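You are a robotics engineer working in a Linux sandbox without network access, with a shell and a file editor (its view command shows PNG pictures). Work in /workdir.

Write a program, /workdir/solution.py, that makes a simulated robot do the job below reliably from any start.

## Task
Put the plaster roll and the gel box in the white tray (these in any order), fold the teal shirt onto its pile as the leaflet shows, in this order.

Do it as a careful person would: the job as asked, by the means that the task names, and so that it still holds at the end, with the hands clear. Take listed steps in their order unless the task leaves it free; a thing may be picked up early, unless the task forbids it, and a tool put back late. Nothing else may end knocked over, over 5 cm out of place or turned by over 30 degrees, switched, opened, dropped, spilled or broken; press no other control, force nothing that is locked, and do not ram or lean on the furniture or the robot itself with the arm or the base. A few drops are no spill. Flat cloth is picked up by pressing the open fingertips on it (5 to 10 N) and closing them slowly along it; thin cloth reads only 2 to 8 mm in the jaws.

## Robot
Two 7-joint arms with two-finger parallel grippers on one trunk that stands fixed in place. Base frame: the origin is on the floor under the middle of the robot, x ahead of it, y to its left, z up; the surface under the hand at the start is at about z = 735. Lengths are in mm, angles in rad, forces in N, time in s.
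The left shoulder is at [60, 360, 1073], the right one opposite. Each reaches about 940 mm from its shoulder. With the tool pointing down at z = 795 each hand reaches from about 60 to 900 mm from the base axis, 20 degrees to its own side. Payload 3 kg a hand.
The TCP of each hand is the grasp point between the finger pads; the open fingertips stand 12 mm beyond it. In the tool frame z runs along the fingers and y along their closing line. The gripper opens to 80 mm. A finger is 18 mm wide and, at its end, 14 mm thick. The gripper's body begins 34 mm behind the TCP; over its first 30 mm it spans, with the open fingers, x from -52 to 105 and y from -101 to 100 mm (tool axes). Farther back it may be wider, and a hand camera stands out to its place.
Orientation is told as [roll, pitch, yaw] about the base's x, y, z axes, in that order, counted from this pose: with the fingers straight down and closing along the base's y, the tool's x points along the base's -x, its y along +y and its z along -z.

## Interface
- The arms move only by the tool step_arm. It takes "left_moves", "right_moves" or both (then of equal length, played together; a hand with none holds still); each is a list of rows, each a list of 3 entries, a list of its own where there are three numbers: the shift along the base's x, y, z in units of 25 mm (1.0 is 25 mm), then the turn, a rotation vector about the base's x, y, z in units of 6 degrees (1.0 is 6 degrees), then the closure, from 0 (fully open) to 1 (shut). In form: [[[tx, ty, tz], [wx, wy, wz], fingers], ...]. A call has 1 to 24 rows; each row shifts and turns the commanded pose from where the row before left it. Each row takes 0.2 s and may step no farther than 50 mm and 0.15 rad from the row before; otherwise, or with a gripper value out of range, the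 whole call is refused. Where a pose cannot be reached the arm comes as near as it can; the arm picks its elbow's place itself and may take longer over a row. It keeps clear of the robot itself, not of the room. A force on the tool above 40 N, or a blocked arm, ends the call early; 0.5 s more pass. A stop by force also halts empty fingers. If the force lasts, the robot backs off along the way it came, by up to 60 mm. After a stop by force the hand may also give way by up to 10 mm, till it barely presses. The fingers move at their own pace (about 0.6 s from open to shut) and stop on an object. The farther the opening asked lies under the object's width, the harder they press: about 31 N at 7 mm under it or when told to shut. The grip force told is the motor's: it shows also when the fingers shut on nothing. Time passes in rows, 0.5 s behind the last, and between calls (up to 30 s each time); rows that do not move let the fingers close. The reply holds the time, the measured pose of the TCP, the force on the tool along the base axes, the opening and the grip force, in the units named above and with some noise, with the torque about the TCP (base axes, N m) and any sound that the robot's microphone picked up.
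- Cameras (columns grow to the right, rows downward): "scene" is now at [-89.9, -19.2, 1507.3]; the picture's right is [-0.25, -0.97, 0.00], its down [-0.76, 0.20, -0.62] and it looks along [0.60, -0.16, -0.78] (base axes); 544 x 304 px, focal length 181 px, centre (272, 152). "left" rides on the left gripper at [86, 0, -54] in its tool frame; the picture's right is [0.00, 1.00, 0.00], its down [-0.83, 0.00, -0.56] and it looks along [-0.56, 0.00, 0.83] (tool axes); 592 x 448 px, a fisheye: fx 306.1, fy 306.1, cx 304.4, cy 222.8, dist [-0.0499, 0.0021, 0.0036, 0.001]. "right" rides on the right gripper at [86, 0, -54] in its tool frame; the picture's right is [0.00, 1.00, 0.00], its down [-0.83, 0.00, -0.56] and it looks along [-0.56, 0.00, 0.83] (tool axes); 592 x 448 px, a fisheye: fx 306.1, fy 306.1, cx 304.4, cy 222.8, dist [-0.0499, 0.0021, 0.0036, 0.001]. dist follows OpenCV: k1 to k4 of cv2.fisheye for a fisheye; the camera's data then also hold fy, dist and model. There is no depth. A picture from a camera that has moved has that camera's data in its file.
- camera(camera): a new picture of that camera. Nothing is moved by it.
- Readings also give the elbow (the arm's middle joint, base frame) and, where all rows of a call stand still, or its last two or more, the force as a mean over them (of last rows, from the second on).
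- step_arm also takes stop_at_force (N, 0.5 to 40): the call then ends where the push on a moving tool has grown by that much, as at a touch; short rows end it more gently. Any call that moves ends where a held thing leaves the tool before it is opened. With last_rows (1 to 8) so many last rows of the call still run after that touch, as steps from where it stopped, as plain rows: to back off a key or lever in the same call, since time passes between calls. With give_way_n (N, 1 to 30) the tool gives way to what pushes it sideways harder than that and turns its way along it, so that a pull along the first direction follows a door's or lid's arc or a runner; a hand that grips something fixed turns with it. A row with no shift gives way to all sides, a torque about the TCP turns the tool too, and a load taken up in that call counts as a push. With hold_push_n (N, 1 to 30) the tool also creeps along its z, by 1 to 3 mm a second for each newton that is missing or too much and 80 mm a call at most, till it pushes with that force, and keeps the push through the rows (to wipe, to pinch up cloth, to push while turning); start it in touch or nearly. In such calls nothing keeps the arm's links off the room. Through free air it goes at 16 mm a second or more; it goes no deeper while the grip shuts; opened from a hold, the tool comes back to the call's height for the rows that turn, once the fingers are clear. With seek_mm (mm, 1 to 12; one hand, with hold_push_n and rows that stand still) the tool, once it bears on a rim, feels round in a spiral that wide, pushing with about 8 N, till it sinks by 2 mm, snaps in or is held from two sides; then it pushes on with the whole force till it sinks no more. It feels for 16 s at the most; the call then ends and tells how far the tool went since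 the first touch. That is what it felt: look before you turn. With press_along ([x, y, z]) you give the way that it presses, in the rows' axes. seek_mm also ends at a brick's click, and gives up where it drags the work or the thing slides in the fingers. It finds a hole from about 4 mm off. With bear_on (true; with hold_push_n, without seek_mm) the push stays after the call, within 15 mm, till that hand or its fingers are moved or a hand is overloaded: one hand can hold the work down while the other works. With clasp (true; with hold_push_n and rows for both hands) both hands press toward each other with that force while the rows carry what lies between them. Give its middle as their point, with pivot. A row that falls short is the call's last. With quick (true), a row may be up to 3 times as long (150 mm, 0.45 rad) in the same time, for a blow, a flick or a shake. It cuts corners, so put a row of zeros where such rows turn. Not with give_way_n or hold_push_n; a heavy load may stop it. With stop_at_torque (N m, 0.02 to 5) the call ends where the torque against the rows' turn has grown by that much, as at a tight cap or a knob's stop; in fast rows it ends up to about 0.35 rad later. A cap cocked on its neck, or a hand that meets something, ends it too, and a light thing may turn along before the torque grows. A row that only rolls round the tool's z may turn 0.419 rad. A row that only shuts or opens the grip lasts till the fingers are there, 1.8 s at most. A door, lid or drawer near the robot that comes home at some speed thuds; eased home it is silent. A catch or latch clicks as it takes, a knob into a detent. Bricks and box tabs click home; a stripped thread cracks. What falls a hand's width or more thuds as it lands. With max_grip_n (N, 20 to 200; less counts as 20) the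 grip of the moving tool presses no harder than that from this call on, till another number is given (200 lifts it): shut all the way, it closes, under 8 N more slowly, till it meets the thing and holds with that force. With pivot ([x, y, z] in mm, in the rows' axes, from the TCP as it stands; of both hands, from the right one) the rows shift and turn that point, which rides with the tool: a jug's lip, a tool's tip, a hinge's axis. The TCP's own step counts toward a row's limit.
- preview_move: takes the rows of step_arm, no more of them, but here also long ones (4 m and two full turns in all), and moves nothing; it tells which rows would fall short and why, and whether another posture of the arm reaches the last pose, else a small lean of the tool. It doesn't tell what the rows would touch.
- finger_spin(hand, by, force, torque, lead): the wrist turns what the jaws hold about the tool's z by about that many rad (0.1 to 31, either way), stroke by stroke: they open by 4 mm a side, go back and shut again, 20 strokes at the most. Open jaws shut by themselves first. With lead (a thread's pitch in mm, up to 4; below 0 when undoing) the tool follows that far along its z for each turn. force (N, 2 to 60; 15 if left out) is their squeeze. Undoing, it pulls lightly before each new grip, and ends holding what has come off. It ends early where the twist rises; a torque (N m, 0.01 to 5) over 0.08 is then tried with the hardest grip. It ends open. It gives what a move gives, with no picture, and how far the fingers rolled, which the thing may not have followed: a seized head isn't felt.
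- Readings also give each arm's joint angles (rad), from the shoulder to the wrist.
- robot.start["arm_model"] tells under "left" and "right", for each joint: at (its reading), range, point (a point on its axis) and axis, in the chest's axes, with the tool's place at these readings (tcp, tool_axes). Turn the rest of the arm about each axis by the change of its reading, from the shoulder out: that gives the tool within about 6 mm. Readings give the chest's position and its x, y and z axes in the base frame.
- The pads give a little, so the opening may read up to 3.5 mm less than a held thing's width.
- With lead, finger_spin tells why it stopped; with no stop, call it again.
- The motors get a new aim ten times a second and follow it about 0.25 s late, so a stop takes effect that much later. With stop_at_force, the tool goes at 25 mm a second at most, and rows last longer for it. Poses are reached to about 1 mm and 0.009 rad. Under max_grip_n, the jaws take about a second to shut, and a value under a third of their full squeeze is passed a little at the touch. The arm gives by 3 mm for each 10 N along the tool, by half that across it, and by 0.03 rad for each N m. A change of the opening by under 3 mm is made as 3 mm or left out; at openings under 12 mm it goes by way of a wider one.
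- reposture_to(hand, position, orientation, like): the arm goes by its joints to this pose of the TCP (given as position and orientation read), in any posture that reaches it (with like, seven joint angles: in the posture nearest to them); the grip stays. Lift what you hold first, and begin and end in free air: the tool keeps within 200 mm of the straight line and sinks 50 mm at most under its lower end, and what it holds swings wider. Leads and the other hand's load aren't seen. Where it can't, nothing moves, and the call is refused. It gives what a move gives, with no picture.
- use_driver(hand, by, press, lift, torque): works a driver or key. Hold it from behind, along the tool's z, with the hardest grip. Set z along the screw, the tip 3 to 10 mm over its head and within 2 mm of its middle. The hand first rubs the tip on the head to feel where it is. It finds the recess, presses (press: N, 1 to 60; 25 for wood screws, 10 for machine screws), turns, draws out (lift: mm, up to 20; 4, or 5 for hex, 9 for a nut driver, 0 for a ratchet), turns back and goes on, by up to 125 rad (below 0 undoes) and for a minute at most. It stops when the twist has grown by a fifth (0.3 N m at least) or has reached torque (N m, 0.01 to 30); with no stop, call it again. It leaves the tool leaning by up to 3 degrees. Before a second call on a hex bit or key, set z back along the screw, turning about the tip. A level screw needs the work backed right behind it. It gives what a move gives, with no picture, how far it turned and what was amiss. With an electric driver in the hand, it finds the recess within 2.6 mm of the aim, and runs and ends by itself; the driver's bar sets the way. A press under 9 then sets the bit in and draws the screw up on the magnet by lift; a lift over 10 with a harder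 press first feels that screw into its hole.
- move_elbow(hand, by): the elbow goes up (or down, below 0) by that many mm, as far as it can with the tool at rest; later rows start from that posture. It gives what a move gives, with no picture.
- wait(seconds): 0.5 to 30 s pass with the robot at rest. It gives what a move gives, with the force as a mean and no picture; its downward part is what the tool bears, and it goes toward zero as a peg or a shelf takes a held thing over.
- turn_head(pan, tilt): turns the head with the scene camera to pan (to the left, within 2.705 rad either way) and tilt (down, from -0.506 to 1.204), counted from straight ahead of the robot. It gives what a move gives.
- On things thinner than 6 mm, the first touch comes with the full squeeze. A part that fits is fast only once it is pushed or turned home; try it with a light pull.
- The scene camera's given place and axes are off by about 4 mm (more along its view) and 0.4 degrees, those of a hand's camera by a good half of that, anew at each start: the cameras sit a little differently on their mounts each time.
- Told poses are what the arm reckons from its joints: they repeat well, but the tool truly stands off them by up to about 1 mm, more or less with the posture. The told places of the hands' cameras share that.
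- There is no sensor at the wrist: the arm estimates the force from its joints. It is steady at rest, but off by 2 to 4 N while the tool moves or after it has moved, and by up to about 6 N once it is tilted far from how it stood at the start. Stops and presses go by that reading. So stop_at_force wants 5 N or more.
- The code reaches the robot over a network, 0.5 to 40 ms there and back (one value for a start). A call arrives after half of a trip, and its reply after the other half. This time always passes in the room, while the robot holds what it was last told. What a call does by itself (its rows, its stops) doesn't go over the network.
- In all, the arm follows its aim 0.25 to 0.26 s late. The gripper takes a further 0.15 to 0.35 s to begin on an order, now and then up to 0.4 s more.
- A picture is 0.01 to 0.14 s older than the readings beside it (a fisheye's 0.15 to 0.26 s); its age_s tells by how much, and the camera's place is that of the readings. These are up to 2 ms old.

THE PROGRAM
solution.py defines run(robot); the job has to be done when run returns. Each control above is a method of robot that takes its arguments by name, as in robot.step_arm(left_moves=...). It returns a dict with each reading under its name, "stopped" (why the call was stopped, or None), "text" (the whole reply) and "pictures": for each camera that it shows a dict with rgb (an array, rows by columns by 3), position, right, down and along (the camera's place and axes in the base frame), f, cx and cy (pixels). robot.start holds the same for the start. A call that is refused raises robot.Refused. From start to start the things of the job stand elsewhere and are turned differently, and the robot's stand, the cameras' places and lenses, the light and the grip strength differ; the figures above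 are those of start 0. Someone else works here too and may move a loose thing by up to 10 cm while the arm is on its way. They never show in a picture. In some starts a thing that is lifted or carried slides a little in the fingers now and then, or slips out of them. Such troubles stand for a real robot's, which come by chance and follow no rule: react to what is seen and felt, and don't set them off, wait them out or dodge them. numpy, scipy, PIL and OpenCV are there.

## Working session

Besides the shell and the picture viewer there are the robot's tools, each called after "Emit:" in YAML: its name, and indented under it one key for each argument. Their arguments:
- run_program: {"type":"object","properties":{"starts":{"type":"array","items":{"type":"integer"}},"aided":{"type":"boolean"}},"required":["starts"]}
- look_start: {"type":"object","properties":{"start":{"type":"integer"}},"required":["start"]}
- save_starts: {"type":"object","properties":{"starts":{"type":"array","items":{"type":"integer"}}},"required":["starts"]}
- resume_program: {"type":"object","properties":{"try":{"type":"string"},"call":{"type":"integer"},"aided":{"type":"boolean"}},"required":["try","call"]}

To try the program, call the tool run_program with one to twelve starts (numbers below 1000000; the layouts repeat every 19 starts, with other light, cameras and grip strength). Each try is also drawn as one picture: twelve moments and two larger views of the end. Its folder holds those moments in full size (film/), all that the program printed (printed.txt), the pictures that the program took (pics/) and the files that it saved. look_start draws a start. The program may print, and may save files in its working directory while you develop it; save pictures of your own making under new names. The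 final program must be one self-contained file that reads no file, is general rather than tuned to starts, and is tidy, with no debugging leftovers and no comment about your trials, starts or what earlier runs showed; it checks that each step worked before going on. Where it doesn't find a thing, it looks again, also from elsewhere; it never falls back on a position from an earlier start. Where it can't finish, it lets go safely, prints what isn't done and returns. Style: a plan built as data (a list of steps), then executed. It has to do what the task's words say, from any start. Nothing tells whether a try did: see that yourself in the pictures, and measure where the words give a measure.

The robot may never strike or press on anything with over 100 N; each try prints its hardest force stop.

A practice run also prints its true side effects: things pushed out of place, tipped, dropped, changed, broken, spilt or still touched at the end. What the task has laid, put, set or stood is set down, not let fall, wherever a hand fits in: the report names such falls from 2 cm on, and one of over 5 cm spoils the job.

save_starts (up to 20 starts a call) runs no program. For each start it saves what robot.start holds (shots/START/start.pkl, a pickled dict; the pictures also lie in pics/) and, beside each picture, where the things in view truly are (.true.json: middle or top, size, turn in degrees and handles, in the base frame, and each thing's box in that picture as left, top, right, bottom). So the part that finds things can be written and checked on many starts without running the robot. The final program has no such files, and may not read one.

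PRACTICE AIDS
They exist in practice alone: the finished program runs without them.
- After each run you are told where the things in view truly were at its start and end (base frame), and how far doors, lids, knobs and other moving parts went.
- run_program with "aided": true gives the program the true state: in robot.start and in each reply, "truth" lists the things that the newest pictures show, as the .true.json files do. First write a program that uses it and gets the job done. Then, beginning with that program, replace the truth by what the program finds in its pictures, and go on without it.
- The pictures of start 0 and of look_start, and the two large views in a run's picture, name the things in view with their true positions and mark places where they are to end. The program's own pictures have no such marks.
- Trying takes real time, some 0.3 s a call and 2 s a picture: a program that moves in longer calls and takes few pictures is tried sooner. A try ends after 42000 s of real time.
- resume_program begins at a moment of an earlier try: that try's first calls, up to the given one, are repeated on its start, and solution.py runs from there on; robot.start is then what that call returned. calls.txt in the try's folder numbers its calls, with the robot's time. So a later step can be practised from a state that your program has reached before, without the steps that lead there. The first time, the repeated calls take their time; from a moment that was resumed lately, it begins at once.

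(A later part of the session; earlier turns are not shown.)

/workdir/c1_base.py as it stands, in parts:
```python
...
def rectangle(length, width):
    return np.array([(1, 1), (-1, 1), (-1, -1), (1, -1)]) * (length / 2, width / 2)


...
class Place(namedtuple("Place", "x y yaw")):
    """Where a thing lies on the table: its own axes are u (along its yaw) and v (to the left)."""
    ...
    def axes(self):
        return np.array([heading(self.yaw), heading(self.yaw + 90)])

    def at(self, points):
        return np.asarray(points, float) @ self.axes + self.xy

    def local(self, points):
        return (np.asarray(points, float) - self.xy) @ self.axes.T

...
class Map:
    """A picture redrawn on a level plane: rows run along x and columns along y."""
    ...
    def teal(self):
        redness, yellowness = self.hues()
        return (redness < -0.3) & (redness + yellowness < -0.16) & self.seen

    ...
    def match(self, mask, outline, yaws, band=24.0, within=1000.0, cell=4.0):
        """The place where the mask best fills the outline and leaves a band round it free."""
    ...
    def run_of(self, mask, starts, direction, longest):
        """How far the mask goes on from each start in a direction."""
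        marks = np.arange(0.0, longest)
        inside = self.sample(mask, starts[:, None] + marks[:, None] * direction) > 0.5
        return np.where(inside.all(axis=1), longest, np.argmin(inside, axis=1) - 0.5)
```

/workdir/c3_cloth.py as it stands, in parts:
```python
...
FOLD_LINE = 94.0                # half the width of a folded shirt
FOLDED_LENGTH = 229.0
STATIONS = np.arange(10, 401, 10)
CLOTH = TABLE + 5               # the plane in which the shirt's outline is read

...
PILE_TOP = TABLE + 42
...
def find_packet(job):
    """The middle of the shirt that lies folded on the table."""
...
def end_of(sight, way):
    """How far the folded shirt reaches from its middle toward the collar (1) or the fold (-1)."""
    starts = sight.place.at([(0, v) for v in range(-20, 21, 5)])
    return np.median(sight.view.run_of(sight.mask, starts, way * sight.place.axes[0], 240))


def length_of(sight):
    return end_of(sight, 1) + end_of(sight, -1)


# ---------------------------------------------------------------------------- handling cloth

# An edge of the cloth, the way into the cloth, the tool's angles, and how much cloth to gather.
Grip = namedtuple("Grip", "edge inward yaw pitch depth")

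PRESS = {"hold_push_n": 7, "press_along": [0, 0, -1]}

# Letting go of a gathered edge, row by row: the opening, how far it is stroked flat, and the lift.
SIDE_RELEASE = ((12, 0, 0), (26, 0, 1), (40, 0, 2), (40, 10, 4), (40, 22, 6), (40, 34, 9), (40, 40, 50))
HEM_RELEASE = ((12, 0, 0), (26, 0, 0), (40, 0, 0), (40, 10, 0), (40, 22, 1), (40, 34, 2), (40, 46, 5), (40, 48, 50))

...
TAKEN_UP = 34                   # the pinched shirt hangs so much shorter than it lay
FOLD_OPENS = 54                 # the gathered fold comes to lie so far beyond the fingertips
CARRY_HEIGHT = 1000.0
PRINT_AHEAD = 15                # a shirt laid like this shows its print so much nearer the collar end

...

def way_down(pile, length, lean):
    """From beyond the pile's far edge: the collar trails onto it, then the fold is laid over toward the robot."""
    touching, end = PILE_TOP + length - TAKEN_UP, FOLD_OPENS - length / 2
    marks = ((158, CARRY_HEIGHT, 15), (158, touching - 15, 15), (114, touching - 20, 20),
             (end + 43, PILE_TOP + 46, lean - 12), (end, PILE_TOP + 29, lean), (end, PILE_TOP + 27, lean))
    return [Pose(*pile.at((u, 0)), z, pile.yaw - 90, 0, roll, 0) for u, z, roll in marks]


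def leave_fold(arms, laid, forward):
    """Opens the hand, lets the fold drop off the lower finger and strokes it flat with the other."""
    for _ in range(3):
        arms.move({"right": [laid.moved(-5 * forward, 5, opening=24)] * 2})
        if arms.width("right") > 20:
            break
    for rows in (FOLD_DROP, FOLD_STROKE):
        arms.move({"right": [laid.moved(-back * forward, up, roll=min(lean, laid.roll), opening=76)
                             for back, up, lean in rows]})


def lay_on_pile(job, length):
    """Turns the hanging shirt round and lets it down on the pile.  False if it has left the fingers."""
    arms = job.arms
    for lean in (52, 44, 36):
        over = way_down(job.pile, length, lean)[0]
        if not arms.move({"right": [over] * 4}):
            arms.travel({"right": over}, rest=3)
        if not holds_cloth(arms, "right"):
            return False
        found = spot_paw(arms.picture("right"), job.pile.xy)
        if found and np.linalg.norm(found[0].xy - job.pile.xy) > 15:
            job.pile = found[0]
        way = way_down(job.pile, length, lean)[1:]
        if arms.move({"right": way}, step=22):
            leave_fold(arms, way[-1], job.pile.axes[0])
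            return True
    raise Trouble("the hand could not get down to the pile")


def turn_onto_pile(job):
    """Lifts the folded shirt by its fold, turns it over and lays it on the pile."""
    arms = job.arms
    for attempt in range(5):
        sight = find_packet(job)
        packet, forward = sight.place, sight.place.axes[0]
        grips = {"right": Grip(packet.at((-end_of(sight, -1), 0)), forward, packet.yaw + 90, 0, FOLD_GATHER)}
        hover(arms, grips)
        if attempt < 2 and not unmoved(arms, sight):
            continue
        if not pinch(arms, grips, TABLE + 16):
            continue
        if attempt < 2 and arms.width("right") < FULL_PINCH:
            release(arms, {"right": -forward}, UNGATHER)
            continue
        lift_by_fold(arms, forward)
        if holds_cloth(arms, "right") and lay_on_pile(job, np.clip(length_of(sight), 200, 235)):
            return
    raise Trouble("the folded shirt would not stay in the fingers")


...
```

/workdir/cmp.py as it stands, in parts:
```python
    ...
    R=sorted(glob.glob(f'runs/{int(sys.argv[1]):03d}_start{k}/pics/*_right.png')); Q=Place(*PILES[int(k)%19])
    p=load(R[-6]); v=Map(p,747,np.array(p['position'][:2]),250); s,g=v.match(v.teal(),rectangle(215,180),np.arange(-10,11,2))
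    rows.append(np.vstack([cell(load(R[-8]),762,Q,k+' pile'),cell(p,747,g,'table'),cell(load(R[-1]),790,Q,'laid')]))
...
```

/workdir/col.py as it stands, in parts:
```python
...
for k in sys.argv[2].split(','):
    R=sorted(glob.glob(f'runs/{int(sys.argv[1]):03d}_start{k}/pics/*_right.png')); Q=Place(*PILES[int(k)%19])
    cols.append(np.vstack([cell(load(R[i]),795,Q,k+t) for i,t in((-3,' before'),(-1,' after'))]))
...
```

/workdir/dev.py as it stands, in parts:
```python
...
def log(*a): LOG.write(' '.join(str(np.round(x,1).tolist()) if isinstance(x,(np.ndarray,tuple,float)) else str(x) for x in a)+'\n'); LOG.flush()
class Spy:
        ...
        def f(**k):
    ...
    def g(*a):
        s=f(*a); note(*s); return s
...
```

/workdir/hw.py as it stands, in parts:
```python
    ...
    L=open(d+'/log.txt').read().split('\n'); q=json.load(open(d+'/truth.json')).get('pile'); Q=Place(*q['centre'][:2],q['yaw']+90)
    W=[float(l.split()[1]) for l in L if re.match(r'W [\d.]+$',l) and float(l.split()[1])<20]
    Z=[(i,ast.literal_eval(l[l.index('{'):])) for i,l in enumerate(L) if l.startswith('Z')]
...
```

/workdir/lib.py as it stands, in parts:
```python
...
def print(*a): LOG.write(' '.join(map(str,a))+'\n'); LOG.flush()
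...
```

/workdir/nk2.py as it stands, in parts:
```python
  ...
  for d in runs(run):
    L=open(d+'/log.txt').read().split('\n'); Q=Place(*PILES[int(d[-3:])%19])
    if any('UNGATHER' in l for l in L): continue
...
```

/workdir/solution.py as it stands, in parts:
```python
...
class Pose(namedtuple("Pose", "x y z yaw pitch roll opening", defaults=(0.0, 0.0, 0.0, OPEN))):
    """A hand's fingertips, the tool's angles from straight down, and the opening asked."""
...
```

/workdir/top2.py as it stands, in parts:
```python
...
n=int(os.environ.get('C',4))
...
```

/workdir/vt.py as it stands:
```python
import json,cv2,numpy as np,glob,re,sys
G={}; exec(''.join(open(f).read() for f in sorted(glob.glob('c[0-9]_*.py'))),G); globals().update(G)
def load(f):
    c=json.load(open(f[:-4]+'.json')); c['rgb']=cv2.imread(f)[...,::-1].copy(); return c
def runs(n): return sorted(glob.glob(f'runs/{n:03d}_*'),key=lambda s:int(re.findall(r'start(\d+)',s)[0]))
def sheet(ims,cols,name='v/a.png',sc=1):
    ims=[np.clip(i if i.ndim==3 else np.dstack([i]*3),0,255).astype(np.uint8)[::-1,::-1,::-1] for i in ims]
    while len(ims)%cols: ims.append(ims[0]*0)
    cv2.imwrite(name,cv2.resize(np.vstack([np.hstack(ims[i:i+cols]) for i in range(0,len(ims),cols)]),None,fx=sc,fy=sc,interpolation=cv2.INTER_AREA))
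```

```bash
cd /workdir
cat > nk3.py <<'E'
from vt import *
import ast
rows=[]
for run in map(int,sys.argv[1:]):
  for d in runs(run):
    L=open(d+'/log.txt').read().split('\n')
    Z=[(i,ast.literal_eval(l[l.index('{'):])) for i,l in enumerate(L) if l.startswith('Z')]
    ips=[i for i,l in enumerate(L) if l.startswith('P') and ' L ' in l]; ip=ips[-1]; l=L[ip]
    P=Place(*ast.literal_eval(l[2:l.index(' L ')])); A,B=(np.array(ast.literal_eval(x)) for x in l[l.index(' L ')+3:].split(' R '))
    z=[z for i,z in Z if i<ip][-1]; n=P.local(z['neck'][:2])
    l1=L[ips[1]]; A1=np.array(ast.literal_eval(l1[l1.index(' L ')+3:].split(' R ')[0]))
    ie=[i for i,l in enumerate(L) if ' ext ' in l][0]; K=Place(*ast.literal_eval(L[ie][2:L[ie].index(' ext')])); z2=[z for i,z in Z if i<ie][-1]
    rows.append([*A,*B,n[1],P.yaw,K.local(z2['neck'][:2])[1],K.yaw])
    if run==int(sys.argv[-1]): print(d[-3:],'L1',A1[3:],'L',A,'R',B,'neck',n.round(),'yaw %.1f'%P.yaw,'| packet neck %.0f yaw %.1f'%tuple(rows[-1][-2:]))
R=np.array(rows); np.set_printoptions(linewidth=200,suppress=True); print(len(R),'\n',R.mean(0).round(1),'\n',R.std(0).round(1),'\n',np.corrcoef(R.T).round(2)[-2])
E
python3 nk3.py 26 33 34 45
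```

```text
382 L1 [89 81] L [93 93 92 89 82] R [92 94 93 92 90] neck [432.  -1.] yaw 0.3 | packet neck 5 yaw -2.6
386 L1 [90 85] L [86 89 89 91 87] R [85 89 88 84 76] neck [423.  -6.] yaw -2.0 | packet neck -24 yaw -0.6
387 L1 [90 84] L [92 92 91 91 86] R [94 96 94 91 81] neck [433.   1.] yaw 2.3 | packet neck -8 yaw 4.6
389 L1 [93 88] L [92 96 96 93 88] R [87 91 89 88 88] neck [430.  -1.] yaw -1.4 | packet neck -1 yaw 1.2
391 L1 [85 79] L [91 91 89 87 82] R [80 89 88 86 81] neck [423.  -4.] yaw -0.3 | packet neck -18 yaw 6.5
394 L1 [92 87] L [96 96 93 92 89] R [93 96 94 92 85] neck [431.  -1.] yaw 2.4 | packet neck -13 yaw 3.9
398 L1 [88 81] L [83 87 88 89 82] R [96 96 90 84 78] neck [428.   3.] yaw -2.9 | packet neck -12 yaw 0.9
399 L1 [80 72] L [91 92 89 80 71] R [85 90 93 93 88] neck [430.  -7.] yaw 1.8 | packet neck -2 yaw -4.3
402 L1 [80 71] L [96 95 91 82 72] R [88 93 94 94 91] neck [432.  -5.] yaw 2.4 | packet neck -2 yaw -0.5
404 L1 [100  99] L [ 93  98  99 100 100] R [85 89 86 80 71] neck [428.  -3.] yaw -5.3 | packet neck -23 yaw 2.1
414 L1 [85 81] L [86 90 90 85 81] R [87 93 91 90 80] neck [431.  -1.] yaw -2.7 | packet neck -7 yaw -2.7
416 L1 [90 84] L [91 93 91 89 84] R [92 93 90 90 82] neck [432.   2.] yaw -1.2 | packet neck -2 yaw -0.6
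48 
 [92.  93.  91.2 88.8 83.9 87.2 93.2 91.9 88.6 84.4 -2.1 -0.  -4.4 -0. ] 
 [ 4.4  3.6  3.1  4.2  6.1 12.8  3.9  3.7  6.1  6.2  3.4  2.2  9.   3.6] 
 [-0.2  -0.3  -0.34 -0.46 -0.36  0.44  0.37  0.43  0.33  0.52  0.39  0.04  1.   -0.63]
```

```bash
cd /workdir && python3 - <<'E'
s=open('c3_cloth.py').read()
s=s.replace('''    return end_of(sight, 1) + end_of(sight, -1)
''','''    return end_of(sight, 1) + end_of(sight, -1)


def collar_offset(sight):
    """How far the collar, whose tips show beyond the hem, lies to the left of the folded shirt's middle."""
    across = np.arange(20, 86)
    tips = []
    for side in (1, -1):
        starts = sight.place.at(np.c_[0 * across, side * across])
        reach = sight.view.run_of(sight.mask, starts, sight.place.axes[0], 200)
        tips.append(side * across[reach >= reach.max() - 1].mean())
    return np.mean(tips) if abs(tips[0] - tips[1] - COLLAR_WIDTH) < 20 else 0.0
''')
s=s.replace('''FOLDED_LENGTH = 229.0
''','''FOLDED_LENGTH = 229.0
COLLAR_WIDTH = 106.0
''')
open('c3_cloth.py','w').write(s)
E
cat > nk4.py <<'E'
from vt import *
import ast
class J: pass
def packet(p):
    j=J(); j.arms=J(); j.arms.look=lambda *a:p
    v=Map(p,747,np.array(p['position'][:2]),300); s,g=v.match(v.teal(),rectangle(215,180),[0],within=150)
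    j.shirt=Place(*g.at((-330,0)),0); return find_packet(j)
for d in runs(45):
    L=open(d+'/log.txt').read().split('\n')
    Z=[(i,ast.literal_eval(l[l.index('{'):])) for i,l in enumerate(L) if l.startswith('Z')]
    ih=[i for i,z in Z if z['top_z']>1000][-1]
    ip=[i for i,l in enumerate(L[:ih]) if ' ext ' in l][-1]; P=Place(*ast.literal_eval(L[ip][2:L[ip].index(' ext')])); z=[z for i,z in Z if i<ip][-1]
    fs=[f for f in sorted(glob.glob(d+'/pics/*_right.png')) if (lambda c:1030<c[2]<1120 and np.hypot(*(np.array(c[:2])-P.xy))<110)(json.load(open(f[:-4]+'.json'))['position'])]
    s=packet(load(fs[-1])); print(d[-3:],'true %.0f measured %.0f'%(P.local(z['neck'][:2])[1],collar_offset(s)),'pinches',[l for l in L if re.match(r'W [\d.]+$',l)][:3],[l[:60] for l in L if l.startswith('!')])
laid=dict(zip((380,381,383,384,385,388,390,392,393,395,396,397),(.5,10,5,21,19,7,-3,5,-5.5,16,5,-4.5)))
print([(k,round(collar_offset(packet(load(sorted(glob.glob(f'runs/041_start{k}/pics/*_right.png'))[-6])))),v) for k,v in laid.items()])
E
python3 nk4.py
```

```text
382 true 5 measured 4 pinches ['W 10.8', 'W 79.9', 'W 79.1'] ['! stopped 48.5 stopped in row 1 (left hand): the force on th']
386 true -24 measured -23 pinches ['W 10.1', 'W 79.2', 'W 78.8'] ['! stopped 17.8 stopped in row 1 (left hand): the force on th']
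387 true -8 measured -10 pinches ['W 9.4', 'W 80.0', 'W 79.3'] []
389 true -1 measured -2 pinches ['W 8.8', 'W 79.9', 'W 78.9'] ['! stopped 40.8 stopped in row 1 (left hand): the force on th']
391 true -18 measured -18 pinches ['W 9.9', 'W 80.0', 'W 79.4'] ['! stopped 18.8 stopped in row 1 (left hand): the force on th', '! stopped 40.5 stopped in row 1 (left hand): the force on th']
394 true -13 measured -15 pinches ['W 10.1', 'W 78.4', 'W 78.0'] ['! stopped 19.2 stopped in row 1 (left hand): the force on th']
398 true -12 measured -12 pinches ['W 9.8', 'W 79.8', 'W 78.7'] ['! stopped 42.8 stopped in row 1 (left hand): the force on th']
399 true -2 measured -3 pinches ['W 9.6', 'W 80.0', 'W 79.0'] ['! stopped 19.5 stopped in row 1 (left hand): the force on th']
402 true -2 measured -3 pinches ['W 9.9', 'W 79.6', 'W 79.2'] ['! stopped 40.6 stopped in row 1 (left hand): the force on th']
404 true -23 measured -18 pinches ['W 10.1', 'W 78.4', 'W 78.8'] ['! stopped 15.0 stopped in row 4 (left hand): the held thing ']
414 true -7 measured -8 pinches ['W 9.6', 'W 79.2', 'W 79.2'] ['! stopped 39.4 stopped in row 1 (left hand): the force on th']
416 true -2 measured -6 pinches ['W 8.6', 'W 79.9', 'W 79.6'] ['! stopped 38.9 stopped in row 1 (left hand): the force on th']
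[(380, -4, 0.5), (381, -12, 10), (383, 0, 5), (384, -10, 21), (385, -8, 19), (388, 1, 7), (390, 4, -3), (392, -8, 5), (393, -2, -5.5), (395, -10, 16), (396, -7, 5), (397, 12, -4.5)]
```

```bash
cd /workdir && python3 - <<'E'
s=open('c3_cloth.py').read()
old=s[s.index("def way_down"):s.index("def leave_fold")]
new='''def way_down(pile, sight, lean):
    """From beyond the pile's far edge: the collar trails onto it, then the fold is laid over toward the robot.

    Turning over swaps the shirt's sides.  The way runs so that its collar and its outline share any offset.
    """
    length, aside = np.clip(length_of(sight), 200, 235), collar_offset(sight) / 2
    touching, end = PILE_TOP + length - TAKEN_UP, FOLD_OPENS - length / 2
    marks = ((158, CARRY_HEIGHT, 15), (158, touching - 15, 15), (114, touching - 20, 20),
             (end + 43, PILE_TOP + 46, lean - 12), (end, PILE_TOP + 29, lean), (end, PILE_TOP + 27, lean))
    return [Pose(*pile.at((u, aside)), z, pile.yaw - 90, 0, roll, 0) for u, z, roll in marks]


'''
s=s.replace(old,new)
s=s.replace("def lay_on_pile(job, length):","def lay_on_pile(job, sight):").replace("way_down(job.pile, length, lean)","way_down(job.pile, sight, lean)")
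s=s.replace("lay_on_pile(job, np.clip(length_of(sight), 200, 235))","lay_on_pile(job, sight)")
s=s.replace("FOLD_OPENS = 54 ","FOLD_OPENS = 56 ").replace("PRINT_AHEAD = 15 ","PRINT_AHEAD = 16 ")
open('c3_cloth.py','w').write(s)
E
cat c[0-9]_*.py > solution.py; awk 'length>120' solution.py; wc -l solution.py; python3 mock.py $(seq 0 18) 2>&1 | cut -c1-60 | awk '{printf "%s %s; ",$1,$2}'; echo; grep -n "open(\|import \|truth\|print(" solution.py; diff old_sol_run41.txt solution.py | grep -c '^[<>]'
```

```text
1122 solution.py
0 174s; 1 176s; 2 174s; 3 178s; 4 175s; 5 176s; 6 176s; 7 174s; 8 173s; 9 175s; 10 171s; 11 174s; 12 174s; 13 183s; 14 173s; 15 174s; 16 176s; 17 173s; 18 177s; 
5:from collections import namedtuple
7:import cv2
8:import numpy as np
9:from scipy.ndimage import map_coordinates
10:from scipy.optimize import least_squares
11:from scipy.spatial.distance import cdist
12:from scipy.spatial.transform import Rotation
13:from scipy.stats import theilslopes
1117:            print(f"Stopped: {trouble}.")
1118:            print("Not done:", "; ".join(rest.words for rest in PLAN[number:]))
1121:        print("The roll and the box are in the tray, and the shirt lies folded on its pile.")
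65
```

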